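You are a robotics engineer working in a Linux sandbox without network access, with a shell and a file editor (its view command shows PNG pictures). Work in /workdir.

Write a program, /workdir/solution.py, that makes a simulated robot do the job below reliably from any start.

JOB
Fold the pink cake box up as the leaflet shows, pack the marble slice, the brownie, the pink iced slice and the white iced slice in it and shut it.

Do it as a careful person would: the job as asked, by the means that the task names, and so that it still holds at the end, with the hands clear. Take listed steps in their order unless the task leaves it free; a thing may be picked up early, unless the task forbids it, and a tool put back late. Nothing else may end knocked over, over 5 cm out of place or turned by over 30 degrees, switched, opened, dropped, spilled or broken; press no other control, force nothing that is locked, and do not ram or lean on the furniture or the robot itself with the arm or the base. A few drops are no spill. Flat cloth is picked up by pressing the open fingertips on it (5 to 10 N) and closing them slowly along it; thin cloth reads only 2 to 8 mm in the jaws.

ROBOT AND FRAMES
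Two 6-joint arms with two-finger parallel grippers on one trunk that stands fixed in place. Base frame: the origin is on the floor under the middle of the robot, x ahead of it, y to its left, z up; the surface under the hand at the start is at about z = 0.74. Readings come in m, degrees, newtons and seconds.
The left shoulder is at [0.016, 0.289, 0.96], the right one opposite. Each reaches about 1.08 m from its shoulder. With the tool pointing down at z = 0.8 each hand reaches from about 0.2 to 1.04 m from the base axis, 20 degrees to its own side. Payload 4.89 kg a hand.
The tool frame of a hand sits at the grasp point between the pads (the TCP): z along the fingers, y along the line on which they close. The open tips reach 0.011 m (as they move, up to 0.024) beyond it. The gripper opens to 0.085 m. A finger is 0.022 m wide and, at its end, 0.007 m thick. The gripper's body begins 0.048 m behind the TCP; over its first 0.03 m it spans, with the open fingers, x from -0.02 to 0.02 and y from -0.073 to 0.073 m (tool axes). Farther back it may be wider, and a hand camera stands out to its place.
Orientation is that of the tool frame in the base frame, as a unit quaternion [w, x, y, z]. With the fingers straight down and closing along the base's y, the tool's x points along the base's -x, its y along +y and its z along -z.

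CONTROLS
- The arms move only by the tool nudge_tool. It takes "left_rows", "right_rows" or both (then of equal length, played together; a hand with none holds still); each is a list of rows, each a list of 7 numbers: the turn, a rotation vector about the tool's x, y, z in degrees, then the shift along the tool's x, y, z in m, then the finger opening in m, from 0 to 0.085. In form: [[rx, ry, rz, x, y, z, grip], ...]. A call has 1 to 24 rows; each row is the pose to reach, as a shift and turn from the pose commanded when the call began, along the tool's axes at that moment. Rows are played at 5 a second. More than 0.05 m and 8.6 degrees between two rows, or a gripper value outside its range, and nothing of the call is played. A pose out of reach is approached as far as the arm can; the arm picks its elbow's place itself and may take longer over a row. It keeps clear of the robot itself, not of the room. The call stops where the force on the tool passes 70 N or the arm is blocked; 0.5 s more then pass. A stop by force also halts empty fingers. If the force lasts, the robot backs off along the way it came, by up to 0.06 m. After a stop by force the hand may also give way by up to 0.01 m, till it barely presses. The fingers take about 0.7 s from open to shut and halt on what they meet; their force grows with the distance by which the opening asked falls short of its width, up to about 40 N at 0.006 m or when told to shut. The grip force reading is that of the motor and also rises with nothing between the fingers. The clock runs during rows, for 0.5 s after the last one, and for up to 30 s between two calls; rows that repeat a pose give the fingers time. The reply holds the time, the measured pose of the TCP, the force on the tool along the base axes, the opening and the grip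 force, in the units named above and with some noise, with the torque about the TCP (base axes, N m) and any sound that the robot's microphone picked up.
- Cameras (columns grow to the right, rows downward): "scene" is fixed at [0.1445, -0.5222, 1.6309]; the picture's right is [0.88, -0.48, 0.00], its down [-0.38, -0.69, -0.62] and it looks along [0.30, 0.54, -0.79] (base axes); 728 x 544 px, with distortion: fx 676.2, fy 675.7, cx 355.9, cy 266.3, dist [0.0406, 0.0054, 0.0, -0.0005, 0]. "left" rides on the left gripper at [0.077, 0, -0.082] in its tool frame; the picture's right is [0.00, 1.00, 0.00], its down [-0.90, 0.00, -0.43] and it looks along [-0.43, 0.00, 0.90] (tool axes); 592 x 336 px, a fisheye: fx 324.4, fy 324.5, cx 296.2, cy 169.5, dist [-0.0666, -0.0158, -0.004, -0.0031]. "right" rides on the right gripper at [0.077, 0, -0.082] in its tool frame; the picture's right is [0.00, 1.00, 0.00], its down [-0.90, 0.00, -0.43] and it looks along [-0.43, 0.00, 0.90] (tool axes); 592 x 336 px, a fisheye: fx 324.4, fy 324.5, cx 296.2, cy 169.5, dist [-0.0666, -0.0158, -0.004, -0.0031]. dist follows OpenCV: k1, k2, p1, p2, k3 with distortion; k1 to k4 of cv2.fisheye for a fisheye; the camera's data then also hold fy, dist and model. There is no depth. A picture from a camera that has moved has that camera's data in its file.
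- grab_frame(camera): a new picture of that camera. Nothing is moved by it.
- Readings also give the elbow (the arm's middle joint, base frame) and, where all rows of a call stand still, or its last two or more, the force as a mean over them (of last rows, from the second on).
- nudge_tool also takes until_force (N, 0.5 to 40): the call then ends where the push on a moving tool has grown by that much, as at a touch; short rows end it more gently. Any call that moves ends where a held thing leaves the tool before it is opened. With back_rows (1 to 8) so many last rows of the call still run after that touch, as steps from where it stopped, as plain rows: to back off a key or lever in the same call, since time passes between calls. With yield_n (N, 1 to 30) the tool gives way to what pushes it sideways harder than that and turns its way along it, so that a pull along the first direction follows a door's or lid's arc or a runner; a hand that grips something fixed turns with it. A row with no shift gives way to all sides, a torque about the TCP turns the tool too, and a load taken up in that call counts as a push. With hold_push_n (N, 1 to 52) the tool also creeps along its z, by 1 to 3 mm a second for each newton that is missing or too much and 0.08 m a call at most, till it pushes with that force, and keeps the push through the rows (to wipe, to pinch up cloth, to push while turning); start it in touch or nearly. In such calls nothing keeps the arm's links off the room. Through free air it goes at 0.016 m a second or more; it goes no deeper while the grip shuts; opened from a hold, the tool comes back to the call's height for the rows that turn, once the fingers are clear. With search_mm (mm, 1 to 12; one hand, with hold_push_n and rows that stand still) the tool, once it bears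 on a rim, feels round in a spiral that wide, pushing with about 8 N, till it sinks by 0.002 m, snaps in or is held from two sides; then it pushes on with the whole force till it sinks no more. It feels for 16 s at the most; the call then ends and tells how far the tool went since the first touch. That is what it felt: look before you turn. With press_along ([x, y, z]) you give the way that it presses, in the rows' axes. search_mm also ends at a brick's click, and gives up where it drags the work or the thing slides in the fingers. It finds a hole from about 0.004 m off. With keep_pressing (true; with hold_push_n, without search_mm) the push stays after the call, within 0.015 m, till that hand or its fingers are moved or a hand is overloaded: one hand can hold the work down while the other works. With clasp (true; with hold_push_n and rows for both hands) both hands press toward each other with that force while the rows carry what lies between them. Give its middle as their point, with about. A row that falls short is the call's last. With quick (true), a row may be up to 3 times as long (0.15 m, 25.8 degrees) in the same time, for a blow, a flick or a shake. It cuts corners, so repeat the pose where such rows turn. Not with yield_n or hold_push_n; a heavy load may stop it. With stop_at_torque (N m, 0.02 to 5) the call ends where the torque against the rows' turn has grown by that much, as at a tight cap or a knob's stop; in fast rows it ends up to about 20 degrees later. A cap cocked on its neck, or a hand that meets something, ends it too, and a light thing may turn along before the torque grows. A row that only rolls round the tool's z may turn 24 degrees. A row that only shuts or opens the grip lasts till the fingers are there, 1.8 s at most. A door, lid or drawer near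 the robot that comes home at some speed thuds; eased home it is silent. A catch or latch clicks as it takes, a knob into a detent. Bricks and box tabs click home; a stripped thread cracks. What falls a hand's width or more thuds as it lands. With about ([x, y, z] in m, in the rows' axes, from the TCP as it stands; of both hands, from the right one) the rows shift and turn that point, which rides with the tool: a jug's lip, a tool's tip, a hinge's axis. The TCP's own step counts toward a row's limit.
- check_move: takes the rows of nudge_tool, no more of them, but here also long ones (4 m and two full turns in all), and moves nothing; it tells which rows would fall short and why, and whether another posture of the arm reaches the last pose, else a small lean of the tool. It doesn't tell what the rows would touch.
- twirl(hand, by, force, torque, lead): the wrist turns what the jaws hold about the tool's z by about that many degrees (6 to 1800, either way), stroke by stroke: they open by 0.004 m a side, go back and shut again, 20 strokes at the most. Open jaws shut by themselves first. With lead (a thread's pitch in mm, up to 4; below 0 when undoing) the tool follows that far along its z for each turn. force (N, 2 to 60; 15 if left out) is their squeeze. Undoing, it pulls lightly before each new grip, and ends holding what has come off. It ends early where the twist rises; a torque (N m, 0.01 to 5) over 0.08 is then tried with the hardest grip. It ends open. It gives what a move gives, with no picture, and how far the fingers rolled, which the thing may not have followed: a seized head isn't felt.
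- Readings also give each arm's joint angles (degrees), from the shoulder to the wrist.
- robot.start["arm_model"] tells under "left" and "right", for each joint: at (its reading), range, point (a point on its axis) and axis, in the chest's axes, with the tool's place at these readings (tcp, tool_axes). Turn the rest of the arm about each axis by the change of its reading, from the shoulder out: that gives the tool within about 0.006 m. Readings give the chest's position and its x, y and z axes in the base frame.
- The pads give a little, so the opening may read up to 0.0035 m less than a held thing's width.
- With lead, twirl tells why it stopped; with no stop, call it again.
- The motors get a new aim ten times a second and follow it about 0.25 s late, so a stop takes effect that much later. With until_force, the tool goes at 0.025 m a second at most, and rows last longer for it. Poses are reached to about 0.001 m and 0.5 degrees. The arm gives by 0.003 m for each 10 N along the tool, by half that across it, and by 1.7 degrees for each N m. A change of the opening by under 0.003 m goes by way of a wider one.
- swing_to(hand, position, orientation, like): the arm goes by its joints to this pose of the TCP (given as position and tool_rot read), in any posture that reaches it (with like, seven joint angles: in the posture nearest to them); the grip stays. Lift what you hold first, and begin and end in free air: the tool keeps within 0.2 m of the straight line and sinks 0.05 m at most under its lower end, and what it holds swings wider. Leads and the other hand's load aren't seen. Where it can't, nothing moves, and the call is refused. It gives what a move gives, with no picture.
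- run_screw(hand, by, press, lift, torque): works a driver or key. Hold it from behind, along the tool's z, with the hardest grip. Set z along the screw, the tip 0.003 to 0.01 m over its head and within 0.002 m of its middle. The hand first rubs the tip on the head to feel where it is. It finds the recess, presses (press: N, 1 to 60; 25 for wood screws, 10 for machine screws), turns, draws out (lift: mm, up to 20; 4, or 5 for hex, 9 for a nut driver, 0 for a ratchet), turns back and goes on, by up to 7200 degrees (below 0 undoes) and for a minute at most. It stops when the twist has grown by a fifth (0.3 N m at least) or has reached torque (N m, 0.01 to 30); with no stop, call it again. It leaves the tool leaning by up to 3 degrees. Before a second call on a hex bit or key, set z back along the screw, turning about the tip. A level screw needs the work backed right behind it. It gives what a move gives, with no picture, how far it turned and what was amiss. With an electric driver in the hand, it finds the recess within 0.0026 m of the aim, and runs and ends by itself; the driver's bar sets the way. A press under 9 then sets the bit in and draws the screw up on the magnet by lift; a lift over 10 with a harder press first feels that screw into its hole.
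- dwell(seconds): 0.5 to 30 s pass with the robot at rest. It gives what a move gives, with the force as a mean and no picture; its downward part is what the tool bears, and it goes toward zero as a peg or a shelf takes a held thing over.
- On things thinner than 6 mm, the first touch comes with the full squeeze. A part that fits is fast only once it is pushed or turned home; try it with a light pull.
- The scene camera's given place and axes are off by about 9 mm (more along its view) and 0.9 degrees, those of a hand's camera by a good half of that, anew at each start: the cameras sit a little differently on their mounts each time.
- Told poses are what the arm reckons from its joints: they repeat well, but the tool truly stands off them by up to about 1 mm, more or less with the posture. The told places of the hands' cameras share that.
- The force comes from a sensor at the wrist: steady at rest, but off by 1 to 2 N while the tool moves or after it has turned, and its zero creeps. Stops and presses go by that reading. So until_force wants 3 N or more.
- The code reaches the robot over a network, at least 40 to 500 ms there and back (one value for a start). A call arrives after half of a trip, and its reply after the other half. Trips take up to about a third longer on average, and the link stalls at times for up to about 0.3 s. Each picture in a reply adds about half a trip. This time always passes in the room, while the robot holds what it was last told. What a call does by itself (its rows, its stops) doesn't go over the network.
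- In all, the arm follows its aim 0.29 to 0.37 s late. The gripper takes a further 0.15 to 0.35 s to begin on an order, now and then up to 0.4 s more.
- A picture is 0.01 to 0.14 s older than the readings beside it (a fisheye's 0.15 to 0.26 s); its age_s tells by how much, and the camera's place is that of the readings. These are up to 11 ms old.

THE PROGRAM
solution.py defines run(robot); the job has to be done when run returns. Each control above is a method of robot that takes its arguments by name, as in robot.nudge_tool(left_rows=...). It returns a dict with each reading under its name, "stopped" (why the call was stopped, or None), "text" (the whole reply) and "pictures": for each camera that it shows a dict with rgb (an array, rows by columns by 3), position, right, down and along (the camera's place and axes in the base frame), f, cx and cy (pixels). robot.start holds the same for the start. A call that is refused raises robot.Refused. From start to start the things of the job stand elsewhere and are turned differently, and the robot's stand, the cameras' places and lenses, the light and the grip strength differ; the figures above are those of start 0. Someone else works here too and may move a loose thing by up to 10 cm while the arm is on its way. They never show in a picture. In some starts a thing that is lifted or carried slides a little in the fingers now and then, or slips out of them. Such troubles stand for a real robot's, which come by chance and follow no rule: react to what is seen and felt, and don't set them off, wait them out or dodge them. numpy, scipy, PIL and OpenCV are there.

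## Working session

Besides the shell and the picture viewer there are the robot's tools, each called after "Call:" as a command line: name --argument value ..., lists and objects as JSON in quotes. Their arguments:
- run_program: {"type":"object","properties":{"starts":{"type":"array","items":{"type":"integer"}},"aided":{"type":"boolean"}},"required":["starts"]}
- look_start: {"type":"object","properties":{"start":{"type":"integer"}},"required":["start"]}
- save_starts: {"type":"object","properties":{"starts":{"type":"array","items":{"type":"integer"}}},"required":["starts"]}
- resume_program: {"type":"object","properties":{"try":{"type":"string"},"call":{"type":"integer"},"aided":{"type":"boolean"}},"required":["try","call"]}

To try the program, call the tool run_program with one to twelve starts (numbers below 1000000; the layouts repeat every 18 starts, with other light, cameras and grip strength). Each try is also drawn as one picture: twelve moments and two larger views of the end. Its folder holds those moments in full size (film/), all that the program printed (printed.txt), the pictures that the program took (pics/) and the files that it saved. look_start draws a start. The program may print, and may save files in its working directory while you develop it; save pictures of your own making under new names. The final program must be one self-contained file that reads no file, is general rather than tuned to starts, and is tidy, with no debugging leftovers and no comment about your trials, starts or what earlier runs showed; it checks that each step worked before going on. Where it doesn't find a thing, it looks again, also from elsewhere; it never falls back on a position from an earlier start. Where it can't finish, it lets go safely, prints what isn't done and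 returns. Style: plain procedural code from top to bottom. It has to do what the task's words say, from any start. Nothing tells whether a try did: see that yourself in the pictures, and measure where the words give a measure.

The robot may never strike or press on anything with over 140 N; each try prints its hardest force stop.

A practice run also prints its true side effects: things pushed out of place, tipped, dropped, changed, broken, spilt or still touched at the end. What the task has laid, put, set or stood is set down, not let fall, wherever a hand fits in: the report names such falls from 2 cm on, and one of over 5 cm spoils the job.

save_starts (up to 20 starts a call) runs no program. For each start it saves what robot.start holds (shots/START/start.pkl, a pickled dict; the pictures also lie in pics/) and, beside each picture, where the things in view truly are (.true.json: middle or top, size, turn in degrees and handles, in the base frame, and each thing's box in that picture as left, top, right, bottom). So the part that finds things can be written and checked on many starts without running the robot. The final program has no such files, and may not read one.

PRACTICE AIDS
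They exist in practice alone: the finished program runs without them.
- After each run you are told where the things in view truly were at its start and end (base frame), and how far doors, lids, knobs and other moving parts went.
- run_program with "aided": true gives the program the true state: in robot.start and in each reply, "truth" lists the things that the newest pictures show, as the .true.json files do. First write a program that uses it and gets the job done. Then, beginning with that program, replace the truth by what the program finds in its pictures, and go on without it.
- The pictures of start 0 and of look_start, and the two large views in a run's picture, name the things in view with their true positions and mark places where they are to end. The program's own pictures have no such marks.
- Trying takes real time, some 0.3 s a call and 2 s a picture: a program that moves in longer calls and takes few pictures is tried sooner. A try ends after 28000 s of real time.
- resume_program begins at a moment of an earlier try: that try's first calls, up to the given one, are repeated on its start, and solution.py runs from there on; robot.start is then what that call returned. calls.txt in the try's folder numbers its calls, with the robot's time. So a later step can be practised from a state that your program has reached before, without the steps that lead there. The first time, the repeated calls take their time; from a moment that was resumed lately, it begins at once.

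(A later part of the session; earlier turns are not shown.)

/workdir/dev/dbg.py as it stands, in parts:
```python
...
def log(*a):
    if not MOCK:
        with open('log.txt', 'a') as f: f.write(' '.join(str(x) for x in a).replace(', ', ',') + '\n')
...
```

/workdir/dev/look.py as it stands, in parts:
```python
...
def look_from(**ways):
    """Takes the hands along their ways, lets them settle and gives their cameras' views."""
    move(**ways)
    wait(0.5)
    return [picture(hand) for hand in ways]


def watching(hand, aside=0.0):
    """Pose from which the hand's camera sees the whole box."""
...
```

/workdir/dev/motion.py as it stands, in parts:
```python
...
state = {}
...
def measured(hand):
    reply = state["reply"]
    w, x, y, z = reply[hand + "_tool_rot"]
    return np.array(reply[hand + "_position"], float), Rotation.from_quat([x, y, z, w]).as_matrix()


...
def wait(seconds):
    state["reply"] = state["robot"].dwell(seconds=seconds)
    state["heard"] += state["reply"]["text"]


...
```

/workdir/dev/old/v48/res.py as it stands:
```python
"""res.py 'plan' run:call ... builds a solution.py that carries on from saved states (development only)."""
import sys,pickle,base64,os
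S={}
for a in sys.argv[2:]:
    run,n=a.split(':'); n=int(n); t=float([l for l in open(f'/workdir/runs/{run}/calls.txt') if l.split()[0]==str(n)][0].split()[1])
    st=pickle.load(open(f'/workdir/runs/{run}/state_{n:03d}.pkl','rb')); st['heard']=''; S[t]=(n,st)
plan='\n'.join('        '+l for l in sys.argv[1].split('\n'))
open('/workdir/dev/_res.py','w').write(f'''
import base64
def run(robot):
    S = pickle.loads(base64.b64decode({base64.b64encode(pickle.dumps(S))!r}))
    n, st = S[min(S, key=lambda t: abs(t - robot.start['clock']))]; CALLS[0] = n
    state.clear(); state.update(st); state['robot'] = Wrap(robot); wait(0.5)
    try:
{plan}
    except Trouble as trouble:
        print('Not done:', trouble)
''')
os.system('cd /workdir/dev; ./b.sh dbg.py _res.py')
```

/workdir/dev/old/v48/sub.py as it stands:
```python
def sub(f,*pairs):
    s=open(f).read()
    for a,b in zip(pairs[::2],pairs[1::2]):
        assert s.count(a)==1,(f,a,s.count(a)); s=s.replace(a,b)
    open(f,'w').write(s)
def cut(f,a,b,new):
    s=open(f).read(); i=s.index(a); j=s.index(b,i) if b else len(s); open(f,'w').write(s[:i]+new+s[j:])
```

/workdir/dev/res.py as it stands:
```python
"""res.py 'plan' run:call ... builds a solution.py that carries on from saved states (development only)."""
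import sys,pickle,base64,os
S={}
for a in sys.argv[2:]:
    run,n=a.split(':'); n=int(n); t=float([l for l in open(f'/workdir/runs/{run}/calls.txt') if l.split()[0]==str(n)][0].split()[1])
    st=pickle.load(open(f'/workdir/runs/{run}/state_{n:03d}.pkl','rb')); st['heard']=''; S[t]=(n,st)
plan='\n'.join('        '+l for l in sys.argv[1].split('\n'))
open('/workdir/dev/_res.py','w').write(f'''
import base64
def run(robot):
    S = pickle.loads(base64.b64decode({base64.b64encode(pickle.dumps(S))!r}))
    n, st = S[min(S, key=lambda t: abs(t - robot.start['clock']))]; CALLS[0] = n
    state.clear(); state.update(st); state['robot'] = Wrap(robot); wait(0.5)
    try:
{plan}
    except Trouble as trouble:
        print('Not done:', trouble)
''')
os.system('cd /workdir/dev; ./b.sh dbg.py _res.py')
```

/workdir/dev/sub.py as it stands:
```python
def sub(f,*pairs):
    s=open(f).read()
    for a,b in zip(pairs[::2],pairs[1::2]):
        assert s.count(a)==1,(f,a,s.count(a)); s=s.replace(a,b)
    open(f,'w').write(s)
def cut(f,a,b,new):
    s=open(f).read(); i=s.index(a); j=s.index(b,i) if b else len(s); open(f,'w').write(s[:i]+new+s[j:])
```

```bash
cd /workdir; grep -E 'shut_lid|fold_flap|latch|peel' runs/048_start23/log.txt | cut -d'|' -f1 | cut -c1-120 | head -40; grep -o -E '^[0-9]+ [a-z_/]*inspect.*F[lr][^ ]*' runs/048_start2*/log.txt | head
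```

```text
44 crease/peel t57 L[0.6,163.6,2.8] g0.0 Fl[0,-8,2] Fr[-2,-5,29] 
45 crease/peel t59 STOP(row 5 : the force on the tool changed by as much a) L[0.6,163.3,0.2] g0.0 Fr[-2,-6,29] 
46 crease/peel t60 L[0.4,163.2,0.0] g0.0 Fr[-2,-6,29] 
47 crease/peel t62 L[0.6,158.9,0.1] g0.0 Fl[1,12,2] Fr[-1,-6,29] 
48 crease/peel t64 L[0.7,144.0,36.2] g0.0 Fl[-1,9,5] Fr[-1,-6,28] 
49 crease/peel t65 L[-0.2,166.6,3.9] g0.0 Fr[-2,-6,30] 
62 crease/peel t89 Fl[-5,-3,30] R[0.1,-164.6,3.1] g0.0 Fr[3,-1,0] 
63 crease/peel t90 STOP(row 5 : the force on the tool changed by as much a) Fl[-5,-2,29] R[-0.7,-164.3,0.7] g0.0 
64 crease/peel t91 Fl[-5,-2,29] R[-0.6,-164.3,0.8] g0.0 
65 crease/peel t93 Fl[-4,-2,29] R[-0.1,-158.7,0.4] g0.0 Fr[-1,-8,3] 
66 crease/peel t95 Fl[-3,-2,31] R[0.1,-143.1,35.5] g0.0 Fr[0,-5,2] 
67 crease/peel t96 Fl[-3,-2,30] R[-0.5,-166.6,4.5] g0.0 
112 raise_front/peel t185 Fl[-5,4,31] R[-188.8,0.4,3.0] g0.0 
113 raise_front/peel t187 STOP(row 5 : the force on the tool changed by as much a) Fl[-4,4,31] R[-189.5,0.5,0.6] g0.0 
114 raise_front/peel t188 Fl[-4,3,31] R[-189.4,0.5,0.8] g0.0 
115 raise_front/peel t190 Fl[-3,3,30] R[-182.4,0.8,0.5] g0.0 Fr[-9,0,4] 
116 raise_front/peel t192 Fl[-2,3,30] R[-167.6,0.5,37.3] g0.0 Fr[-5,0,2] 
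117 raise_front/peel t193 Fl[-2,2,30] R[-191.1,-0.6,4.6] g0.0 
132 fold_front/latch_front t223 L[-61.1,78.0,60.9] g0.0 Fl[-1,8,-2] Fr[-2,1,5] 
133 latch_front/press_down t225 L[-61.0,78.4,56.6] g0.0 Fl[-2,7,12] Fr[-1,0,5] 
134 fold_front/latch_front t228 Fl[-1,7,11] R[-62.0,0.2,17.9] g10.2 
135 latch_front/press_down t230 L[-60.3,78.5,55.0] g0.0 Fl[-4,5,29] 
136 latch_front/press_down t232 L[-60.2,78.5,54.8] g0.0 Fl[-8,4,47] 
137 fold_front/latch_front t233 Fl[-8,4,48] R[-60.9,-0.2,18.0] g7.7/25N 
138 fold_front/latch_front t235 Fl[-8,4,48] R[-62.2,-0.5,19.4] g30.4 
139 fold_front/latch_front t237 Fl[-5,5,47] R[-61.9,-0.3,17.4] g6.4/26N 
140 fold_front/latch_front t239 Fl[-5,5,46] R[-61.7,-0.2,19.1] g30.4 <heard: click,click> 
141 fold_front/latch_front t242 L[-2.2,173.4,107.4] g0.0 
151 crease/peel t255 L[195.8,152.8,3.2] g0.0 Fr[-8,-5,30] 
152 crease/peel t257 STOP(row 6 : the force on the tool changed by as much a) L[195.8,152.9,-0.3] g0.0 Fr[-8,-4,29] 
153 crease/peel t258 L[195.8,152.9,-0.3] g0.0 Fr[-7,-4,29] 
154 crease/peel t260 L[195.7,147.6,-0.1] g0.0 Fl[-1,10,2] Fr[-7,-4,29] 
155 crease/peel t262 L[195.7,135.7,30.6] g0.0 Fl[1,9,6] Fr[-8,-4,29] 
156 crease/peel t264 L[196.1,155.3,3.6] g0.0 Fr[-7,-4,29] 
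169 crease/peel t288 Fl[-7,-2,29] R[196.2,-153.8,3.1] g0.0 
170 crease/peel t290 STOP(row 5 : the force on the tool changed by as much a) Fl[-7,-2,29] R[196.3,-153.7,0.8] g0.0 
171 crease/peel t290 Fl[-7,-2,29] R[196.4,-153.7,0.8] g0.0 
172 crease/peel t292 Fl[-6,-2,29] R[196.0,-148.4,0.6] g0.0 Fr[-1,-9,3] 
173 crease/peel t294 Fl[-4,-2,30] R[196.7,-133.8,30.5] g0.0 Fr[0,-6,4] 
174 crease/peel t296 Fl[-5,-2,31] R[196.1,-154.8,4.3] g0.0 
runs/048_start20/log.txt:31 make_room/inspect t53 L[49.5,99.2,247.3] g84.8 Fl[4,0,0] R[49.2,-102.4,245.5] g85.3 Fr[-3,-4,-4]
runs/048_start20/log.txt:32 make_room/inspect t54 Fl[4,0,0] Fr[-3,-4,-5]
runs/048_start20/log.txt:35 inspect t57 L[50.7,100.0,250.6] g84.8 Fl[4,-1,-1] R[48.4,-102.4,245.6] g85.3 Fr[-3,-5,-4]
runs/048_start20/log.txt:36 inspect t58 Fl[4,0,-1] Fr[-3,-5,-4]
runs/048_start20/log.txt:53 inspect t96 L[50.8,98.5,249.8] g85.3 R[47.3,-103.8,243.3] g85.3 Fr[-3,-4,-4]
runs/048_start20/log.txt:54 inspect t97 Fr[-3,-4,-4]
runs/048_start23/log.txt:31 make_room/inspect t44 L[49.9,99.0,249.3] g84.8 Fl[1,-9,2] R[50.6,-101.2,248.6] g85.1 Fr[3,-1,0]
runs/048_start23/log.txt:32 make_room/inspect t45 Fl[0,-9,2] Fr[3,-1,-1]
runs/048_start23/log.txt:35 inspect t47 L[50.2,98.9,249.4] g84.8 Fl[1,-9,2] R[50.8,-101.2,248.6] g85.1 Fr[4,-1,0]
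runs/048_start23/log.txt:36 inspect t48 Fl[0,-9,2] Fr[4,-1,0]
```

```bash
cd /workdir/dev; python3 - <<'E'
from sub import *
sub('look.py','''    wait(0.5)
    return [picture''','''    wait(0.5)
    for hand in ways:
        if np.linalg.norm(measured(hand)[0] - state["aim"][hand][0]) > 0.0015:
            state["aim"][hand] = (measured(hand)[0], *state["aim"][hand][1:])
    return [picture''')
E
python3 res.py 'state["lane"] = state["box"][1]
lock_front()
state["fixed"] |= {hand + " back ear" for hand in HANDS}
fold(["back wall"], raise_back)
for hand in HANDS:
    fold([hand + " wing"], fold_wing, hand)
fold(["flap"], fold_flap)
pack_box()
shut_box()' 048_start20:107
cat > sm.sh <<'E'
#!/bin/bash
# short summary of runs: stops, sounds, and the angles after each inspection
for d in "$@"; do echo "== $d $(cat ../runs/$d/printed.txt 2>/dev/null | tail -2 | cut -c1-200)"; python3 - "$d" <<'P'
import sys,re
last={};out=[];step=''
for l in open(f'/workdir/runs/{sys.argv[1]}/log.txt'):
    w=l.split()
    if w[0].isdigit():
        n=w[0]
        if 'STOP' in l and 'as much' not in l: out.append(f"\n  {n} {w[1]} "+re.search(r'STOP\(.*?\)',l)[0]+' '.join(re.findall(r'<.*?>',l))+'\n ')
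        elif '<' in l: out.append(f"[{n} {w[1].split('/')[-1]} "+' '.join(re.findall(r'<(.*?)>',l))+']')
    elif w[0]=='MATCH' and w[1]=='2':
        A=dict((k,(int(a),t)) for k,a,t in re.findall(r'(\w+)=(-?\d+)\((.*?)\)',l))
        ch=[f"{k}={a}"+(f"({t})" if t!='?' and abs(int(t)-a)>3 else '') for k,(a,t) in A.items() if abs(last.get(k,0)-a)>4]
        last.update({k:a for k,(a,t) in A.items()})
        out.append(f"{n}:"+','.join(ch)+('' if w[2]=='True' else '!UNSEEN'))
    elif w[0]=='MATCH' and w[2]!='True': out.append(f'{n}:unseen1')
    elif w[0]=='SLICE' and 'None' in l: out.append(f'{n}:no-{w[1]}')
print(' ',' '.join(out))
P
done
E
chmod +x sm.sh
```

```text
(no output)
```

Call:
resume_program --try "048_start20" --call 107 --aided true

```text
start 20: the program ran to its end; ended at 627 s after 196 calls; force stops 0; side effects: none; picture: runs/053_start20/film.png
truly, at the start (base frame, m): pink cake box middle [0.513, 0.166, 0.741], turned -90.0 degrees; marble slice middle [0.541, -0.116, 0.755], turned -173.0 degrees; pink cake box inside top [0.514, 0.166, 0.742], turned -90.0 degrees; brownie middle [0.458, -0.126, 0.755], turned -173.0 degrees; pink iced slice middle [0.469, -0.225, 0.755], turned -173.0 degrees; white iced slice middle [0.553, -0.215, 0.755], turned -173.0 degrees; pink cake box back wall middle [0.604, 0.165, 0.741], turned to -0.0 degrees (shut 90.0, open 0.0); pink cake box front wall middle [0.422, 0.166, 0.741], turned to -0.0 degrees (shut 90.0, open 0.0); pink cake box right side middle [0.512, 0.044, 0.741], turned to -0.0 degrees (shut 90.0, open 0.0); pink cake box left side middle [0.514, 0.288, 0.741], turned to -0.0 degrees (shut 90.0, open 0.0); pink cake box right back ear middle [0.602, 0.044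, 0.741], turned to 0.0 degrees (shut 90.0, open 0.0); pink cake box left back ear middle [0.604, 0.287, 0.741], turned to 0.0 degrees (shut 90.0, open 0.0); pink cake box wall top middle [0.394, 0.166, 0.741], turned to -0.0 degrees (shut 90.0, open 0.0); pink cake box lid middle [0.691, 0.165, 0.741], turned to 0.0 degrees (shut 90.0, open 0.0); pink cake box right front ear middle [0.421, 0.044, 0.741], turned to -0.0 degrees (shut 90.0, open 0.0); pink cake box left front ear middle [0.422, 0.288, 0.741], turned to -0.0 degrees (shut 90.0, open 0.0)
truly, at the end (base frame, m): pink cake box right lid wing middle [0.427, 0.051, 0.773], turned to 93.5 degrees (shut 90.0, open 0.0); pink cake box left lid wing middle [0.428, 0.233, 0.773], turned to 94.9 degrees (shut 90.0, open 0.0); pink cake box lid middle [0.431, 0.143, 0.792], turned to 92.9 degrees (shut 90.0, open 0.0); pink cake box right side middle [0.425, 0.046, 0.767], turned to 89.5 degrees (shut 90.0, open 0.0); pink cake box left side middle [0.426, 0.239, 0.767], turned to 89.5 degrees (shut 90.0, open 0.0); pink cake box back wall middle [0.491, 0.142, 0.767], turned to 87.7 degrees (shut 90.0, open 0.0); pink cake box wall top middle [0.363, 0.143, 0.793], turned to 85.9 degrees (shut 90.0, open 0.0); pink cake box lid flap middle [0.369, 0.143, 0.77], turned to 86.9 degrees (shut 90.0, open 0.0); pink cake box inner wall middle [0.366, 0.143, 0.768], turned to 93.3 degrees (shut 90.0, open 0.0); pink cake box front wall middle [0.36, 0.143, 0.767], turned to 89.5 degrees (shut 90.0, open 0.0); cake finger tray middle [0.505, -0.17, 0.745], turned -173.0 degrees
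truly, parts that move: pink cake box back wall turns from 90 (shut) to 0 (open) degrees: -0 at the start, -2.4 to 87.7 on the way, 87.7 at the end; pink cake box front wall turns from 90 (shut) to 0 (open) degrees: -0 at the start, -0.1 to 90.5 on the way, 89.5 at the end; pink cake box right side turns from 90 (shut) to 0 (open) degrees: -0 at the start, -0.1 to 142.1 on the way, 89.5 at the end; pink cake box left side turns from 90 (shut) to 0 (open) degrees: -0 at the start, -0 to 142.1 on the way, 89.5 at the end; pink cake box right back ear turns from 90 (shut) to 0 (open) degrees: 0 at the start, -8.9 to 156.8 on the way, 89.5 at the end; pink cake box left back ear turns from 90 (shut) to 0 (open) degrees: 0 at the start, -9 to 156.9 on the way, 89.5 at the end; pink cake box wall top turns from 90 (shut) to 0 (open) degrees: -0 at the start, -0 to 89.5 on the way, 85.9 at the end; pink cake box lid turns from 90 (shut) to 0 (open) degrees: 0 at the start, -0.9 to 93.3 on the way, 92.9 at the end
```

```bash
cd /workdir/dev; ./sm.sh 053_start20; grep -E 'latch' ../runs/053_start20/log.txt | cut -c1-170
```

```text
== 053_start20 
  [139 press_down heard: click,click] 145:fw=89,wt=90,iw=90,ls=90,lfe=90,lbe=97(90),rs=90,rfe=90,rbe=108(90) 162:bw=39(-2) 174:lw=95 186:rw=95 200:flap=71 282: 303:bw=86,lid=93,flap=87
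134 fold_front/latch_front t267 L[-61.7,78.4,59.4] g0.0 Fl[-5,0,-2] Fr[-2,-1,17] | wt=55
135 latch_front/press_down t270 L[-61.2,78.6,57.0] g0.0 Fl[-8,0,13] Fr[-1,0,16] | fw=90 iw=124 wt=56
136 fold_front/latch_front t273 Fl[-7,-1,11] R[-62.1,-0.4,18.8] g10.4 | fw=91 iw=109 ls=89 rs=89 wt=68
137 latch_front/press_down t275 L[-60.4,78.5,55.6] g0.0 Fl[-6,-3,24] | fw=90 iw=104 wt=73
138 fold_front/latch_front t277 Fl[-7,-1,23] R[-62.2,-0.2,10.9] g6.4/22N Fr[1,0,10] | bw=-0 wt=76
139 latch_front/press_down t279 L[-59.7,78.8,54.6] g0.0 Fl[-12,-1,46] Fr[3,2,8] <heard: click,click> | bw=0 iw=92 wt=88
140 fold_front/latch_front t281 Fl[-8,-1,44] R[-62.1,-0.2,10.3] g25.6 | box=[1,0,1]/0/t0 fw=91 iw=91 wt=90
141 fold_front/latch_front t285 L[-3.0,172.8,105.7] g0.0 | box=[0,1,1]/0/t0 bw=-0 fw=90 wt=88
```

```bash
cd /workdir/dev; mkdir -p old/v54; cp motion.py vision.py vision2.py look.py fold.py pack.py main.py dbg.py old/v54/; ./b.sh dbg.py
```

```text
(no output)
```

Call:
run_program --starts '[18,19,21,22,24,28]' --aided true

```text
start 18: the program ran to its end; ended at 564 s after 295 calls; force stops 0; side effects: none; picture: runs/054_start18/film.png
truly, at the start (base frame, m): pink cake box middle [0.409, 0.124, 0.741], turned -104.0 degrees; marble slice middle [0.393, -0.275, 0.755], turned -45.0 degrees; pink cake box inside top [0.41, 0.124, 0.742], turned -104.0 degrees; brownie middle [0.453, -0.334, 0.755], turned -45.0 degrees; pink iced slice middle [0.523, -0.262, 0.755], turned -45.0 degrees; white iced slice middle [0.463, -0.203, 0.755], turned -45.0 degrees; pink cake box right lid wing middle [0.556, -0.03, 0.741], turned to 0.0 degrees (shut 90.0, open 0.0); pink cake box lid middle [0.581, 0.08, 0.741], turned to -0.0 degrees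 (shut 90.0, open 0.0); pink cake box right back ear middle [0.466, -0.016, 0.741], turned to 0.0 degrees (shut 90.0, open 0.0); pink cake box lid flap middle [0.662, 0.059, 0.741], turned to -0.0 degrees (shut 90.0, open 0.0); pink cake box back wall middle [0.497, 0.102, 0.741], turned to -0.0 degrees (shut 90.0, open 0.0); pink cake box right side middle [0.379, 0.006, 0.741], turned to 0.0 degrees (shut 90.0, open 0.0); pink cake box left lid wing middle [0.613, 0.188, 0.741], turned to 0.0 degrees (shut 90.0, open 0.0); cake finger tray middle [0.458, -0.268, 0.745], turned -45.0 degrees; pink cake box left back ear middle [0.527, 0.22, 0.741], turned to 0.0 degrees (shut 90.0, open 0.0); pink cake box left side middle [0.44, 0.243, 0.741], turned to -0.0 degrees (shut 90.0, open 0.0)
truly, at the end (base frame, m): pink cake box right lid wing middle [0.427, 0.05, 0.772], turned to 93.2 degrees (shut 90.0, open 0.0); pink cake box lid middle [0.43, 0.141, 0.792], turned to 93.2 degrees (shut 90.0, open 0.0); pink cake box left lid wing middle [0.427, 0.232, 0.772], turned to 94.4 degrees (shut 90.0, open 0.0); pink cake box right side middle [0.424, 0.045, 0.767], turned to 89.5 degrees (shut 90.0, open 0.0); pink cake box left side middle [0.424, 0.237, 0.767], turned to 89.5 degrees (shut 90.0, open 0.0); pink cake box back wall middle [0.49, 0.141, 0.767], turned to 87.8 degrees (shut 90.0, open 0.0); pink cake box wall top middle [0.362, 0.141, 0.793], turned to 86.3 degrees (shut 90.0, open 0.0); pink cake box lid flap middle [0.368, 0.141, 0.769], turned to 86.7 degrees (shut 90.0, open 0.0); pink cake box inner wall middle [0.365, 0.141, 0.768], turned to 92.9 degrees (shut 90.0, open 0.0); pink cake box front wall middle [0.359, 0.141, 0.767], turned to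 89.5 degrees (shut 90.0, open 0.0); cake finger tray middle [0.458, -0.268, 0.745], turned -45.0 degrees
truly, parts that move: pink cake box right lid wing turns from 90 (shut) to 0 (open) degrees: 0 at the start, 0 to 159.4 on the way, 93.2 at the end; pink cake box lid turns from 90 (shut) to 0 (open) degrees: -0 at the start, -1 to 93.4 on the way, 93.2 at the end; pink cake box right back ear turns from 90 (shut) to 0 (open) degrees: 0 at the start, -7.8 to 158.6 on the way, 89.5 at the end; pink cake box lid flap turns from 90 (shut) to 0 (open) degrees: -0 at the start, -0.1 to 124.4 on the way, 86.7 at the end; pink cake box back wall turns from 90 (shut) to 0 (open) degrees: -0 at the start, -2.3 to 87.8 on the way, 87.8 at the end; pink cake box right side turns from 90 (shut) to 0 (open) degrees: 0 at the start, 0 to 141.5 on the way, 89.5 at the end; pink cake box left lid wing turns from 90 (shut) to 0 (open) degrees: 0 at the start, -0.1 to 161.5 on the way, 94.4 at the end; pink cake box left back ear turns from 90 (shut) to 0 (open) degrees: 0 at the start, -8.1 to 155.7 on the way, 89.5 at the end

start 19: the program ran to its end; ended at 566 s after 295 calls; force stops 0; side effects: none; picture: runs/054_start19/film.png
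truly, at the start (base frame, m): pink cake box middle [0.379, 0.143, 0.741], turned -96.0 degrees; marble slice middle [0.378, -0.107, 0.755], turned -161.0 degrees; pink cake box inside top [0.381, 0.143, 0.742], turned -96.0 degrees; brownie middle [0.299, -0.134, 0.755], turned -161.0 degrees; pink iced slice middle [0.331, -0.229, 0.755], turned -161.0 degrees; white iced slice middle [0.411, -0.202, 0.755], turned -161.0 degrees; pink cake box left lid wing middle [0.571, 0.236, 0.741], turned to 0.0 degrees (shut 90.0, open 0.0); pink cake box left back ear middle [0.482, 0.255, 0.741], turned to 0.0 degrees (shut 90.0, open 0.0); pink cake box lid middle [0.556, 0.125, 0.741], turned to 0.0 degrees (shut 90.0, open 0.0); pink cake box back wall middle [0.47, 0.134, 0.741], turned to -0.0 degrees (shut 90.0, open 0.0); pink cake box lid flap middle [0.639, 0.116, 0.741], turned to -0.0 degrees (shut 90.0, open 0.0); cake finger tray middle [0.355, -0.168, 0.745], turned -161.0 degrees; pink cake box left side middle [0.392, 0.265, 0.741], turned to -0.0 degrees (shut 90.0, open 0.0); pink cake box right lid wing middle [0.548, 0.013, 0.741], turned to 0.0 degrees (shut 90.0, open 0.0); pink cake box right back ear middle [0.456, 0.013, 0.741], turned to 0.0 degrees (shut 90.0, open 0.0); pink cake box left front ear middle [0.301, 0.274, 0.741], turned to -0.0 degrees (shut 90.0, open 0.0)
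truly, at the end (base frame, m): pink cake box right lid wing middle [0.427, 0.051, 0.772], turned to 93.6 degrees (shut 90.0, open 0.0); pink cake box left lid wing middle [0.427, 0.233, 0.772], turned to 94.9 degrees (shut 90.0, open 0.0); pink cake box lid middle [0.43, 0.142, 0.792], turned to 93.2 degrees (shut 90.0, open 0.0); pink cake box right side middle [0.425, 0.046, 0.767], turned to 89.5 degrees (shut 90.0, open 0.0); pink cake box left side middle [0.425, 0.238, 0.767], turned to 89.5 degrees (shut 90.0, open 0.0); pink cake box back wall middle [0.49, 0.142, 0.767], turned to 87.8 degrees (shut 90.0, open 0.0); pink cake box wall top middle [0.362, 0.142, 0.793], turned to 85.3 degrees (shut 90.0, open 0.0); pink cake box lid flap middle [0.368, 0.142, 0.769], turned to 86.6 degrees (shut 90.0, open 0.0); pink cake box inner wall middle [0.365, 0.142, 0.768], turned to 93.9 degrees (shut 90.0, open 0.0); pink cake box front wall middle [0.36, 0.142, 0.767], turned to 89.5 degrees (shut 90.0, open 0.0); cake finger tray middle [0.355, -0.168, 0.745], turned -161.0 degrees; box leaflet middle [0.864, 0.229, 0.873], turned -86.0 degrees
truly, parts that move: pink cake box left lid wing turns from 90 (shut) to 0 (open) degrees: 0 at the start, 0 to 162.4 on the way, 94.9 at the end; pink cake box left back ear turns from 90 (shut) to 0 (open) degrees: 0 at the start, -8.8 to 155.8 on the way, 89.5 at the end; pink cake box lid turns from 90 (shut) to 0 (open) degrees: 0 at the start, -0.9 to 93.7 on the way, 93.2 at the end; pink cake box back wall turns from 90 (shut) to 0 (open) degrees: -0 at the start, -2.4 to 87.8 on the way, 87.8 at the end; pink cake box lid flap turns from 90 (shut) to 0 (open) degrees: -0 at the start, -0.1 to 123.9 on the way, 86.6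 at the end; pink cake box left side turns from 90 (shut) to 0 (open) degrees: -0 at the start, -0 to 142 on the way, 89.5 at the end; pink cake box right lid wing turns from 90 (shut) to 0 (open) degrees: 0 at the start, 0 to 160.2 on the way, 93.6 at the end; pink cake box right back ear turns from 90 (shut) to 0 (open) degrees: 0 at the start, -7.8 to 155.6 on the way, 89.5 at the end

start 21: the program ran to its end; ended at 660 s after 303 calls; force stops 0; side effects: none; picture: runs/054_start21/film.png
truly, at the start (base frame, m): pink cake box middle [0.478, 0.265, 0.741], turned -61.0 degrees; marble slice middle [0.571, -0.137, 0.755], turned 162.0 degrees; pink cake box inside top [0.479, 0.266, 0.742], turned -61.0 degrees; brownie middle [0.492, -0.111, 0.755], turned 162.0 degrees; pink iced slice middle [0.46, -0.206, 0.755], turned 162.0 degrees; white iced slice middle [0.54, -0.232, 0.755], turned 162.0 degrees; pink cake box right lid wing middle [0.69, 0.254, 0.741], turned to 0.0 degrees (shut 90.0, open 0.0); cake finger tray middle [0.516, -0.171, 0.745], turned 162.0 degrees; pink cake box right back ear middle [0.615, 0.202, 0.741], turned to 0.0 degrees (shut 90.0, open 0.0); pink cake box lid middle [0.634, 0.351, 0.741], turned to 0.0 degrees (shut 90.0, open 0.0); pink cake box back wall middle [0.557, 0.309, 0.741], turned to -0.0 degrees (shut 90.0, open 0.0); pink cake box lid flap middle [0.706, 0.391, 0.741], turned to -0.0 degrees (shut 90.0, open 0.0); box leaflet middle [0.945, 0.286, 0.873], turned -91.0 degrees; pink cake box right side middle [0.536, 0.158, 0.741], turned to -0.0 degrees (shut 90.0, open 0.0); pink cake box left lid wing middle [0.583, 0.451, 0.741], turned to 0.0 degrees (shut 90.0, open 0.0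); pink cake box left back ear middle [0.498, 0.415, 0.741], turned to 0.0 degrees (shut 90.0, open 0.0)
truly, at the end (base frame, m): pink cake box right lid wing middle [0.428, 0.074, 0.772], turned to 94.9 degrees (shut 90.0, open 0.0); pink cake box left lid wing middle [0.427, 0.257, 0.772], turned to 92.3 degrees (shut 90.0, open 0.0); pink cake box lid middle [0.431, 0.165, 0.792], turned to 93.3 degrees (shut 90.0, open 0.0); pink cake box right side middle [0.425, 0.069, 0.767], turned to 89.5 degrees (shut 90.0, open 0.0); pink cake box left side middle [0.425, 0.261, 0.767], turned to 89.5 degrees (shut 90.0, open 0.0); pink cake box back wall middle [0.491, 0.165, 0.767], turned to 87.8 degrees (shut 90.0, open 0.0); pink cake box wall top middle [0.362, 0.165, 0.793], turned to 86.8 degrees (shut 90.0, open 0.0); pink cake box inner wall middle [0.365, 0.165, 0.768], turned to 92.4 degrees (shut 90.0, open 0.0); pink cake box front wall middle [0.36, 0.165, 0.767], turned to 89.5 degrees (shut 90.0, open 0.0); cake finger tray middle [0.516, -0.171, 0.745], turned 162.0 degrees
truly, parts that move: pink cake box right lid wing turns from 90 (shut) to 0 (open) degrees: 0 at the start, 0 to 161.9 on the way, 94.9 at the end; pink cake box right back ear turns from 90 (shut) to 0 (open) degrees: 0 at the start, -6.6 to 155.4 on the way, 89.5 at the end; pink cake box lid turns from 90 (shut) to 0 (open) degrees: 0 at the start, -1 to 93.8 on the way, 93.3 at the end; pink cake box back wall turns from 90 (shut) to 0 (open) degrees: -0 at the start, -2.4 to 87.8 on the way, 87.8 at the end; pink cake box lid flap turns from 90 (shut) to 0 (open) degrees: -0 at the start, -0.2 to 125.5 on the way, 86.5 at the end; pink cake box right side turns from 90 (shut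) to 0 (open) degrees: -0 at the start, -0.1 to 140.9 on the way, 89.5 at the end; pink cake box left lid wing turns from 90 (shut) to 0 (open) degrees: 0 at the start, -0.1 to 157.6 on the way, 92.3 at the end; pink cake box left back ear turns from 90 (shut) to 0 (open) degrees: 0 at the start, -9.7 to 157.5 on the way, 89.5 at the end

start 22: the program ran to its end; ended at 530 s after 295 calls; force stops 0; side effects: none; picture: runs/054_start22/film.png
truly, at the start (base frame, m): pink cake box middle [0.373, 0.196, 0.741], turned -64.0 degrees; marble slice middle [0.384, -0.076, 0.755], turned -91.0 degrees; pink cake box inside top [0.374, 0.196, 0.742], turned -64.0 degrees; brownie middle [0.383, -0.16, 0.755], turned -91.0 degrees; pink iced slice middle [0.483, -0.162, 0.755], turned -91.0 degrees; white iced slice middle [0.484, -0.078, 0.755], turned -91.0 degrees; box leaflet middle [0.851, 0.223, 0.873], turned -90.0 degrees; pink cake box lid flap middle [0.607, 0.31, 0.741], turned to -0.0 degrees (shut 90.0, open 0.0); pink cake box lid middle [0.533, 0.273, 0.741], turned to 0.0 degrees (shut 90.0, open 0.0); pink cake box right lid wing middle [0.585, 0.174, 0.741], turned to 0.0 degrees (shut 90.0, open 0.0); cake finger tray middle [0.433, -0.119, 0.745], turned -91.0 degrees; pink cake box left lid wing middle [0.487, 0.376, 0.741], turned to 0.0 degrees (shut 90.0, open 0.0); pink cake box back wall middle [0.454, 0.235, 0.741], turned to -0.0 degrees (shut 90.0, open 0.0); pink cake box right back ear middle [0.507, 0.125, 0.741], turned to 0.0 degrees (shut 90.0, open 0.0); pink cake box left back ear middle [0.4, 0.344, 0.741], turned to 0.0 degrees (shut 90.0, open 0.0); pink cake box right side middle [0.426, 0.086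, 0.741], turned to -0.0 degrees (shut 90.0, open 0.0)
truly, at the end (base frame, m): pink cake box middle [0.42, 0.187, 0.741], turned -85.0 degrees; marble slice middle [0.415, 0.252, 0.753], turned -87.0 degrees; pink cake box inside top [0.421, 0.187, 0.742], turned -85.0 degrees; brownie middle [0.419, 0.209, 0.753], turned -85.0 degrees; pink iced slice middle [0.423, 0.166, 0.753], turned -85.0 degrees; white iced slice middle [0.426, 0.124, 0.753], turned -85.0 degrees; pink cake box lid flap middle [0.514, 0.196, 0.91], turned to 68.6 degrees (shut 90.0, open 0.0); pink cake box left lid wing middle [0.499, 0.286, 0.845], turned to 93.5 degrees (shut 90.0, open 0.0); pink cake box right lid wing middle [0.516, 0.104, 0.845], turned to 92.7 degrees (shut 90.0, open 0.0); pink cake box lid middle [0.526, 0.197, 0.84], turned to 36.8 degrees (shut 90.0, open 0.0); pink cake box left back ear middle [0.476, 0.261, 0.767], turned to 89.1 degrees (shut 90.0, open 0.0); pink cake box right side middle [0.429, 0.091, 0.767], turned to 89.1 degrees (shut 90.0, open 0.0); pink cake box right back ear middle [0.489, 0.124, 0.767], turned to 89.2 degrees (shut 90.0, open 0.0); pink cake box left side middle [0.411, 0.283, 0.767], turned to 89.1 degrees (shut 90.0, open 0.0); pink cake box wall top middle [0.358, 0.181, 0.793], turned to 85.7 degrees (shut 90.0, open 0.0); pink cake box back wall middle [0.502, 0.194, 0.76], turned to 46.9 degrees (shut 90.0, open 0.0)
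truly, parts that move: pink cake box lid flap turns from 90 (shut) to 0 (open) degrees: -0 at the start, -0.2 to 127.2 on the way, 68.6 at the end; pink cake box lid turns from 90 (shut) to 0 (open) degrees: 0 at the start, -1.5 to 72.6 on the way, 36.8 at the end; pink cake box right lid wing turns from 90 (shut) to 0 (open) degrees: 0 at the start, 0 to 159.1 on the way, 92.7 at the end; pink cake box left lid wing turns from 90 (shut) to 0 (open) degrees: 0 at the start, 0 to 160.1 on the way, 93.5 at the end; pink cake box back wall turns from 90 (shut) to 0 (open) degrees: -0 at the start, -2.3 to 46.9 on the way, 46.9 at the end; pink cake box right back ear turns from 90 (shut) to 0 (open) degrees: 0 at the start, -5.3 to 157.9 on the way, 89.2 at the end; pink cake box left back ear turns from 90 (shut) to 0 (open) degrees: 0 at the start, -8.9 to 156.7 on the way, 89.1 at the end; pink cake box right side turns from 90 (shut) to 0 (open) degrees: -0 at the start, -0.1 to 140.2 on the way, 89.1 at the end

start 24: the program ran to its end; ended at 594 s after 294 calls; force stops 0; side effects: none; picture: runs/054_start24/film.png
truly, at the start (base frame, m): pink cake box middle [0.376, 0.255, 0.741], turned -106.0 degrees; marble slice middle [0.445, -0.188, 0.755], turned 120.0 degrees; pink cake box inside top [0.378, 0.254, 0.742], turned -106.0 degrees; brownie middle [0.403, -0.116, 0.755], turned 120.0 degrees; pink iced slice middle [0.316, -0.166, 0.755], turned 120.0 degrees; white iced slice middle [0.359, -0.239, 0.755], turned 120.0 degrees; pink cake box left lid wing middle [0.581, 0.312, 0.741], turned to 0.0 degrees (shut 90.0, open 0.0); pink cake box lid middle [0.547, 0.205, 0.741], turned to 0.0 degrees (shut 90.0, open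 0.0); pink cake box left back ear middle [0.497, 0.347, 0.741], turned to 0.0 degrees (shut 90.0, open 0.0); pink cake box back wall middle [0.464, 0.23, 0.741], turned to -0.0 degrees (shut 90.0, open 0.0); pink cake box lid flap middle [0.627, 0.183, 0.741], turned to -0.0 degrees (shut 90.0, open 0.0); cake finger tray middle [0.381, -0.177, 0.745], turned 120.0 degrees; pink cake box left side middle [0.41, 0.372, 0.741], turned to -0.0 degrees (shut 90.0, open 0.0); pink cake box right lid wing middle [0.519, 0.097, 0.741], turned to 0.0 degrees (shut 90.0, open 0.0); box leaflet middle [0.852, 0.284, 0.873], turned -87.0 degrees; pink cake box right back ear middle [0.429, 0.113, 0.741], turned to 0.0 degrees (shut 90.0, open 0.0)
truly, at the end (base frame, m): pink cake box right lid wing middle [0.426, 0.054, 0.773], turned to 94.5 degrees (shut 90.0, open 0.0); pink cake box left lid wing middle [0.427, 0.236, 0.773], turned to 94.3 degrees (shut 90.0, open 0.0); pink cake box lid middle [0.43, 0.145, 0.793], turned to 92.5 degrees (shut 90.0, open 0.0); pink cake box right side middle [0.423, 0.049, 0.767], turned to 89.4 degrees (shut 90.0, open 0.0); pink cake box left side middle [0.425, 0.241, 0.767], turned to 89.4 degrees (shut 90.0, open 0.0); pink cake box back wall middle [0.49, 0.145, 0.767], turned to 87.7 degrees (shut 90.0, open 0.0); pink cake box wall top middle [0.361, 0.145, 0.793], turned to 86.1 degrees (shut 90.0, open 0.0); pink cake box lid flap middle [0.368, 0.145, 0.77], turned to 87.3 degrees (shut 90.0, open 0.0); pink cake box inner wall middle [0.364, 0.145, 0.768], turned to 93.1 degrees (shut 90.0, open 0.0); pink cake box front wall middle [0.359, 0.145, 0.767], turned to 89.5 degrees (shut 90.0, open 0.0); cake finger tray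 middle [0.381, -0.177, 0.745], turned 120.0 degrees; box leaflet middle [0.852, 0.284, 0.873], turned -87.0 degrees
truly, parts that move: pink cake box left lid wing turns from 90 (shut) to 0 (open) degrees: 0 at the start, 0 to 161.1 on the way, 94.3 at the end; pink cake box lid turns from 90 (shut) to 0 (open) degrees: 0 at the start, -0.9 to 92.8 on the way, 92.5 at the end; pink cake box left back ear turns from 90 (shut) to 0 (open) degrees: 0 at the start, -8.5 to 156.7 on the way, 89.5 at the end; pink cake box back wall turns from 90 (shut) to 0 (open) degrees: -0 at the start, -2.4 to 87.7 on the way, 87.7 at the end; pink cake box lid flap turns from 90 (shut) to 0 (open) degrees: -0 at the start, -0.2 to 124.7 on the way, 87.3 at the end; pink cake box left side turns from 90 (shut) to 0 (open) degrees: -0 at the start, -0 to 141.8 on the way, 89.4 at the end; pink cake box right lid wing turns from 90 (shut) to 0 (open) degrees: 0 at the start, 0 to 161.4 on the way, 94.5 at the end; pink cake box right back ear turns from 90 (shut) to 0 (open) degrees: 0 at the start, -7.9 to 156.7 on the way, 89.5 at the end

start 28: the program ran to its end; ended at 616 s after 296 calls; force stops 0; side effects: none; picture: runs/054_start28/film.png
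truly, at the start (base frame, m): pink cake box middle [0.462, 0.215, 0.741], turned -75.0 degrees; marble slice middle [0.491, -0.175, 0.755], turned 20.0 degrees; pink cake box inside top [0.463, 0.216, 0.742], turned -75.0 degrees; brownie middle [0.57, -0.147, 0.755], turned 20.0 degrees; pink iced slice middle [0.537, -0.053, 0.755], turned 20.0 degrees; white iced slice middle [0.458, -0.081, 0.755], turned 20.0 degrees; pink cake box back wall middle [0.55, 0.24, 0.741], turned to -0.0 degrees (shut 90.0, open 0.0); pink cake box right back ear middle [0.581, 0.122, 0.741], turned to 0.0 degrees (shut 90.0, open 0.0); pink cake box right side middle [0.495, 0.098, 0.741], turned to -0.0 degrees (shut 90.0, open 0.0); pink cake box lid middle [0.634, 0.263, 0.741], turned to -0.0 degrees (shut 90.0, open 0.0); pink cake box right lid wing middle [0.667, 0.156, 0.741], turned to 0.0 degrees (shut 90.0, open 0.0); pink cake box front wall middle [0.375, 0.191, 0.741], turned to -0.0 degrees (shut 90.0, open 0.0); cake finger tray middle [0.514, -0.114, 0.745], turned 20.0 degrees; pink cake box right front ear middle [0.407, 0.074, 0.741], turned to -0.0 degrees (shut 90.0, open 0.0); pink cake box left back ear middle [0.517, 0.357, 0.741], turned to 0.0 degrees (shut 90.0, open 0.0); pink cake box left side middle [0.43, 0.333, 0.741], turned to 0.0 degrees (shut 90.0, open 0.0)
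truly, at the end (base frame, m): pink cake box right lid wing middle [0.425, 0.128, 0.772], turned to 94.4 degrees (shut 90.0, open 0.0); pink cake box left lid wing middle [0.427, 0.31, 0.772], turned to 93.8 degrees (shut 90.0, open 0.0); pink cake box lid middle [0.429, 0.219, 0.792], turned to 93.2 degrees (shut 90.0, open 0.0); pink cake box right side middle [0.423, 0.122, 0.767], turned to 89.5 degrees (shut 90.0, open 0.0); pink cake box left side middle [0.424, 0.315, 0.767], turned to 89.5 degrees (shut 90.0, open 0.0); pink cake box back wall middle [0.489, 0.218, 0.767], turned to 87.8 degrees (shut 90.0, open 0.0); pink cake box wall top middle [0.361, 0.219, 0.793], turned to 85.4 degrees (shut 90.0, open 0.0); pink cake box lid flap middle [0.367, 0.219, 0.769], turned to 86.7 degrees (shut 90.0, open 0.0); pink cake box inner wall middle [0.364, 0.219, 0.768], turned to 93.8 degrees (shut 90.0, open 0.0); pink cake box front wall middle [0.359, 0.219, 0.767], turned to 89.5 degrees (shut 90.0, open 0.0); cake finger tray middle [0.514, -0.114, 0.745], turned 20.0 degrees
truly, parts that move: pink cake box back wall turns from 90 (shut) to 0 (open) degrees: -0 at the start, -2.4 to 87.8 on the way, 87.8 at the end; pink cake box right back ear turns from 90 (shut) to 0 (open) degrees: 0 at the start, -9.4 to 155.9 on the way, 89.5 at the end; pink cake box right side turns from 90 (shut) to 0 (open) degrees: -0 at the start, -0.1 to 142.3 on the way, 89.5 at the end; pink cake box lid turns from 90 (shut) to 0 (open) degrees: -0 at the start, -0.9 to 93.3 on the way, 93.2 at the end; pink cake box right lid wing turns from 90 (shut) to 0 (open) degrees: 0 at the start, 0 to 161.4 on the way, 94.4 at the end; pink cake box front wall turns from 90 (shut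) to 0 (open) degrees: -0 at the start, -0.1 to 91.3 on the way, 89.5 at the end; pink cake box right front ear turns from 90 (shut) to 0 (open) degrees: -0 at the start, -9.4 to 147.8 on the way, 89.6 at the end; pink cake box left back ear turns from 90 (shut) to 0 (open) degrees: 0 at the start, -9.5 to 156.8 on the way, 89.5 at the end
```

```bash
cd /workdir/dev; ./sm.sh $(ls ../runs | grep ^054)
```

```text
== 054_start18 
  34: 38: 56:ls=84 75:rs=85 91:lfe=80,lbe=92 107:rfe=81,rbe=115(91) 
  131 fold_front/roll_front STOP(row 2 : the held thing left the tool; the commande)
  [141 latch_front heard: click,click] 146:fw=89,wt=90,iw=90,ls=90,lfe=90,rs=90,rfe=90 163:bw=39(-2) 175:lw=95 187:rw=95 201:flap=70 274: 295:bw=86,lid=93,flap=87
== 054_start19 
  7:no-brownie 34: 38: 56:ls=84 74:rs=84 90:lfe=81,lbe=92 106:rfe=80,rbe=92 [138 latch_front heard: click,click] 143:fw=89,wt=90,iw=90,ls=90,lfe=90,rs=90,rfe=90 160:bw=39(-2) 172:lw=96 184:rw=94 198:flap=69 274: 295:bw=86,lid=93,flap=87
== 054_start21 
  34: 41: 45: 63:ls=84 81:rs=84 97:lfe=82,lbe=110(91) 113:rfe=82,rbe=92 
  138 fold_front/roll_front STOP(row 3 : the held thing left the tool; the commande)
  [146 latch_front heard: click,click] 151:fw=89,wt=90,iw=90,lfe=90,rs=90,rfe=90 168:bw=39(-2) 180:lw=93 192:rw=97 206:flap=71 282: 303:bw=86,lid=93,flap=87
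== 054_start22 
  34: 38: 56:ls=84 74:rs=83 90:lfe=78,lbe=97(89) 106:rfe=79,rbe=95(90) [138 press_down heard: click,click] 144:fw=89,wt=90,iw=90,ls=90,lfe=90,rs=90,rfe=90 161:bw=39(-2) 173:lw=94 185:rw=94 199:flap=71 272: 
  289 shut_box/shut_lid STOP(row 2 : the held thing left the tool; the commande)
  
  290 shut_box/shut_lid STOP(row 1 : the held thing left the tool; the commande)
  295:bw=96(38),lid=83(37),flap=87(69)
== 054_start24 
  34: 38: 56:ls=84 74:rs=84 90:lfe=80,lbe=93 106:rfe=81,rbe=102(90) 
  129 fold_front/roll_front STOP(row 2 : the held thing left the tool; the commande)
  
  132 fold_front/roll_front STOP(row 3 : the held thing left the tool; the commande)
  [140 latch_front heard: click,click] 145:fw=89,wt=90,iw=90,ls=90,lfe=90,rs=90,rfe=90,rbe=109(90) 162:bw=39(-2) 174:lw=95 186:rw=95 200:flap=70 273: 294:bw=86,lid=93,flap=87
== 054_start28 
  34: 38: 56:ls=85 74:rs=85 90:lfe=81,lbe=96(90) 106:lbe=106(90),rfe=81,rbe=98(89) 
  130 fold_front/roll_front STOP(row 2 : the held thing left the tool; the commande)
  [139 latch_front heard: click,click] 144:fw=89,wt=90,iw=90,lfe=90,rfe=90 161:bw=40(-2) 173:lw=95 185:rw=97 199:flap=69 275: 296:bw=86,lid=93,flap=87
```

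```bash
cd /workdir; awk '$1>=270 || /MATCH/{if($1>=270&&$1!="MATCH"&&$1!="SAVED"&&$1!="SLICE")p=1} p' runs/054_start22/log.txt | grep -v ' pic ' | cut -c1-260; echo; awk '$1+0>=280' runs/054_start24/log.txt | grep -v ' pic ' | cut -c1-160
```

```text
270 inspect t488 |
   MATCH 2 True [580,580] [0.4219,0.1801,-0.5484] true at [2.0,1.0] fw=90(90) wt=90(86) iw=90(94) bw=38(38) flap=70(71) ls=90(89) lw=95(94) lfe=90(90) lbe=97(89) rs=90(89) rw=96(93) rfe=90(90) rbe=97(90)
   SAVED 272
273 shut_lid/hold t492 R[-70.4,-45.1,90.5] g0.0 |
   MATCH 1 True [290,290] [0.4223,0.1802,-0.5481] true at [1.7,0.8] 
275 shut_lid/hold t494 R[-69.8,-45.1,56.0] g0.0 |
276 hold/press_down t496 R[-69.3,-45.1,50.2] g0.0 Fr[-3,-1,19] |
   MATCH 1 True [284,284] [0.4225,0.1802,-0.5677] true at [1.5,0.8] 
278 shut_box/shut_lid t500 L[233.2,29.9,67.0] g0.0 Fr[-3,0,19] | ms=[3,67,13]/-2/t0
279 shut_box/shut_lid t503 L[75.6,30.0,163.5] g0.0 Fl[3,-2,0] Fr[-3,0,18] | brownie=[4,24,14]/-0/t0 ms=[3,67,14]/-2/t0 box=[2,2,1]/1/t0 lid=5 pis=[3,-19,14]/-0/t0 wis=[3,-61,14]/-0/t0
280 shut_box/shut_lid t505 L[-11.3,29.4,117.8] g0.0 Fl[4,-1,1] Fr[-3,0,19] | brownie=[4,24,13]/-0/t0 ms=[3,67,13]/-2/t0 lid=51 pis=[3,-19,13]/-0/t0 wis=[3,-61,13]/-0/t0
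281 shut_box/shut_lid t508 L[-14.6,29.9,120.9] g0.0 Fr[-3,0,20] | lid=50
282 shut_box/shut_lid t509 L[-26.3,29.8,129.0] g48.3 Fr[-3,2,21] | lid=51
283 shut_box/shut_lid t511 L[-23.2,29.9,104.9] g48.3 Fr[-3,2,21] | box=[3,2,1]/1/t0 lid=56 flap=81
284 shut_box/shut_lid t512 L[-24.5,30.0,82.4] g48.3 Fr[-3,2,21] | lid=71 flap=94 wis=[4,-61,13]/-0/t0
285 shut_box/shut_lid t514 L[-26.9,29.9,74.6] g50.4/6N Fl[0,1,13] Fr[-2,2,20] | fw=91 iw=93 lid=73 flap=96 wt=87
286 shut_box/shut_lid t515 L[-32.5,29.7,85.4] g61.1/4N Fl[5,2,8] Fr[-4,2,21] | ms=[3,67,13]/-1/t0 fw=90 lid=69 flap=100
287 shut_box/shut_lid t518 L[-38.5,30.0,62.7] g65.3/5N Fl[4,1,6] Fr[-10,-1,20] | brownie=[-4,28,13]/4/t0 ms=[-8,70,13]/3/t0 box=[-4,6,1]/5/t0 fw=91 lid=68 pis=[-2,-15,13]/5/t0 wis=[1,-57,13]/4/t0
288 shut_box/shut_lid t521 Fl[3,2,6] Fr[-9,-1,20] | brownie=[-4,28,13]/5/t0 ms=[-8,71,13]/3/t0 lid=69 pis=[-1,-15,13]/5/t0 wis=[2,-57,13]/4/t0
289 shut_box/shut_lid t522 STOP(row 2 : the held thing left the tool; the commande) L[-36.9,28.9,89.3] g63.7/4N Fl[8,-1,7] Fr[-7,-2,19] | brownie=[-3,28,13]/5/t0 ms=[-7,71,13]/3/t0 fw=90 lid=64 flap=72 wt=86 wis=[2,-57,13]/5/t0
290 shut_box/shut_lid t524 STOP(row 1 : the held thing left the tool; the commande) L[-42.3,30.0,103.1] g66.4 Fr[-6,0,20] | brownie=[-3,29,13]/5/t0 box=[-3,6,1]/5/t0 fw=91 lid=66 flap=69
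291 shut_box/shut_lid t525 L[-41.3,30.2,119.1] g60.5 Fr[-8,0,20] | lid=56 wis=[3,-56,13]/5/t0
292 shut_box/inspect t529 L[50.3,100.2,248.5] g85.1 R[48.2,-101.1,246.4] g84.8 | brownie=[-3,29,13]/6/t0 ms=[-8,72,13]/4/t0 box=[-2,7,1]/6/t0 lid=37 rbe=89 pis=[1,-14,13]/6/t0 wis=[5,-56,13]/6/t0
293 shut_box/inspect t530 |
   MATCH 2 True [584,431] [0.4176,0.1857,5.2542] true at [2.5,1.1] fw=90(90) wt=90(86) iw=90(93) bw=96(38) lid=83(37) flap=87(69) ls=90(89) lw=95(94) lfe=90(90) lbe=97(89) rs=90(89) rw=95(93) rfe=90(90) rbe=97(89)
   SAVED 295

280 shut_box/shut_lid t566 L[76.3,30.3,163.1] g0.0 Fl[1,3,1] Fr[-2,-7,21] | ms=[4,65,14]/0/t0 lid=6
281 shut_box/shut_lid t568 L[-11.4,29.7,117.8] g0.0 Fl[1,2,4] Fr[-2,-5,21] | brownie=[4,23,14]/-1/t0 lid=50
282 shut_box/shut_lid t571 L[-14.7,30.4,120.1] g0.0 Fr[-2,-6,21] | brownie=[4,23,13]/-1/t0
283 shut_box/shut_lid t574 L[-26.2,29.9,128.8] g48.5 Fr[-1,-6,21] | ms=[4,65,13]/0/t0
284 shut_box/shut_lid t576 L[-23.1,29.6,105.0] g48.5 Fr[-2,-5,20] | lid=55 flap=85
285 shut_box/shut_lid t577 L[-24.3,30.0,82.4] g48.5 Fr[-2,-5,20] | lw=94 lid=70 flap=97
286 shut_box/shut_lid t579 L[-28.4,30.2,69.5] g48.8 Fr[-2,-5,20] | lid=77 wis=[4,-64,13]/-1/t0
287 shut_box/shut_lid t581 L[-35.7,30.4,81.5] g60.9 Fr[-3,-5,20] | lid=76 flap=98
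288 shut_box/shut_lid t583 L[-40.5,30.5,59.1] g60.4 Fr[-2,-5,20] | lid=93 flap=87
289 shut_box/shut_lid t587 Fr[-2,-5,20] |
290 shut_box/shut_lid t588 L[-41.1,30.0,119.5] g60.4 Fr[-2,-6,20] |
291 shut_box/inspect t592 L[50.2,100.1,250.1] g85.2 R[48.0,-102.7,247.8] g85.2 | bw=88 lbe=90 rbe=90 pis=[4,-22,13]/0/t0
292 shut_box/inspect t594 |
```

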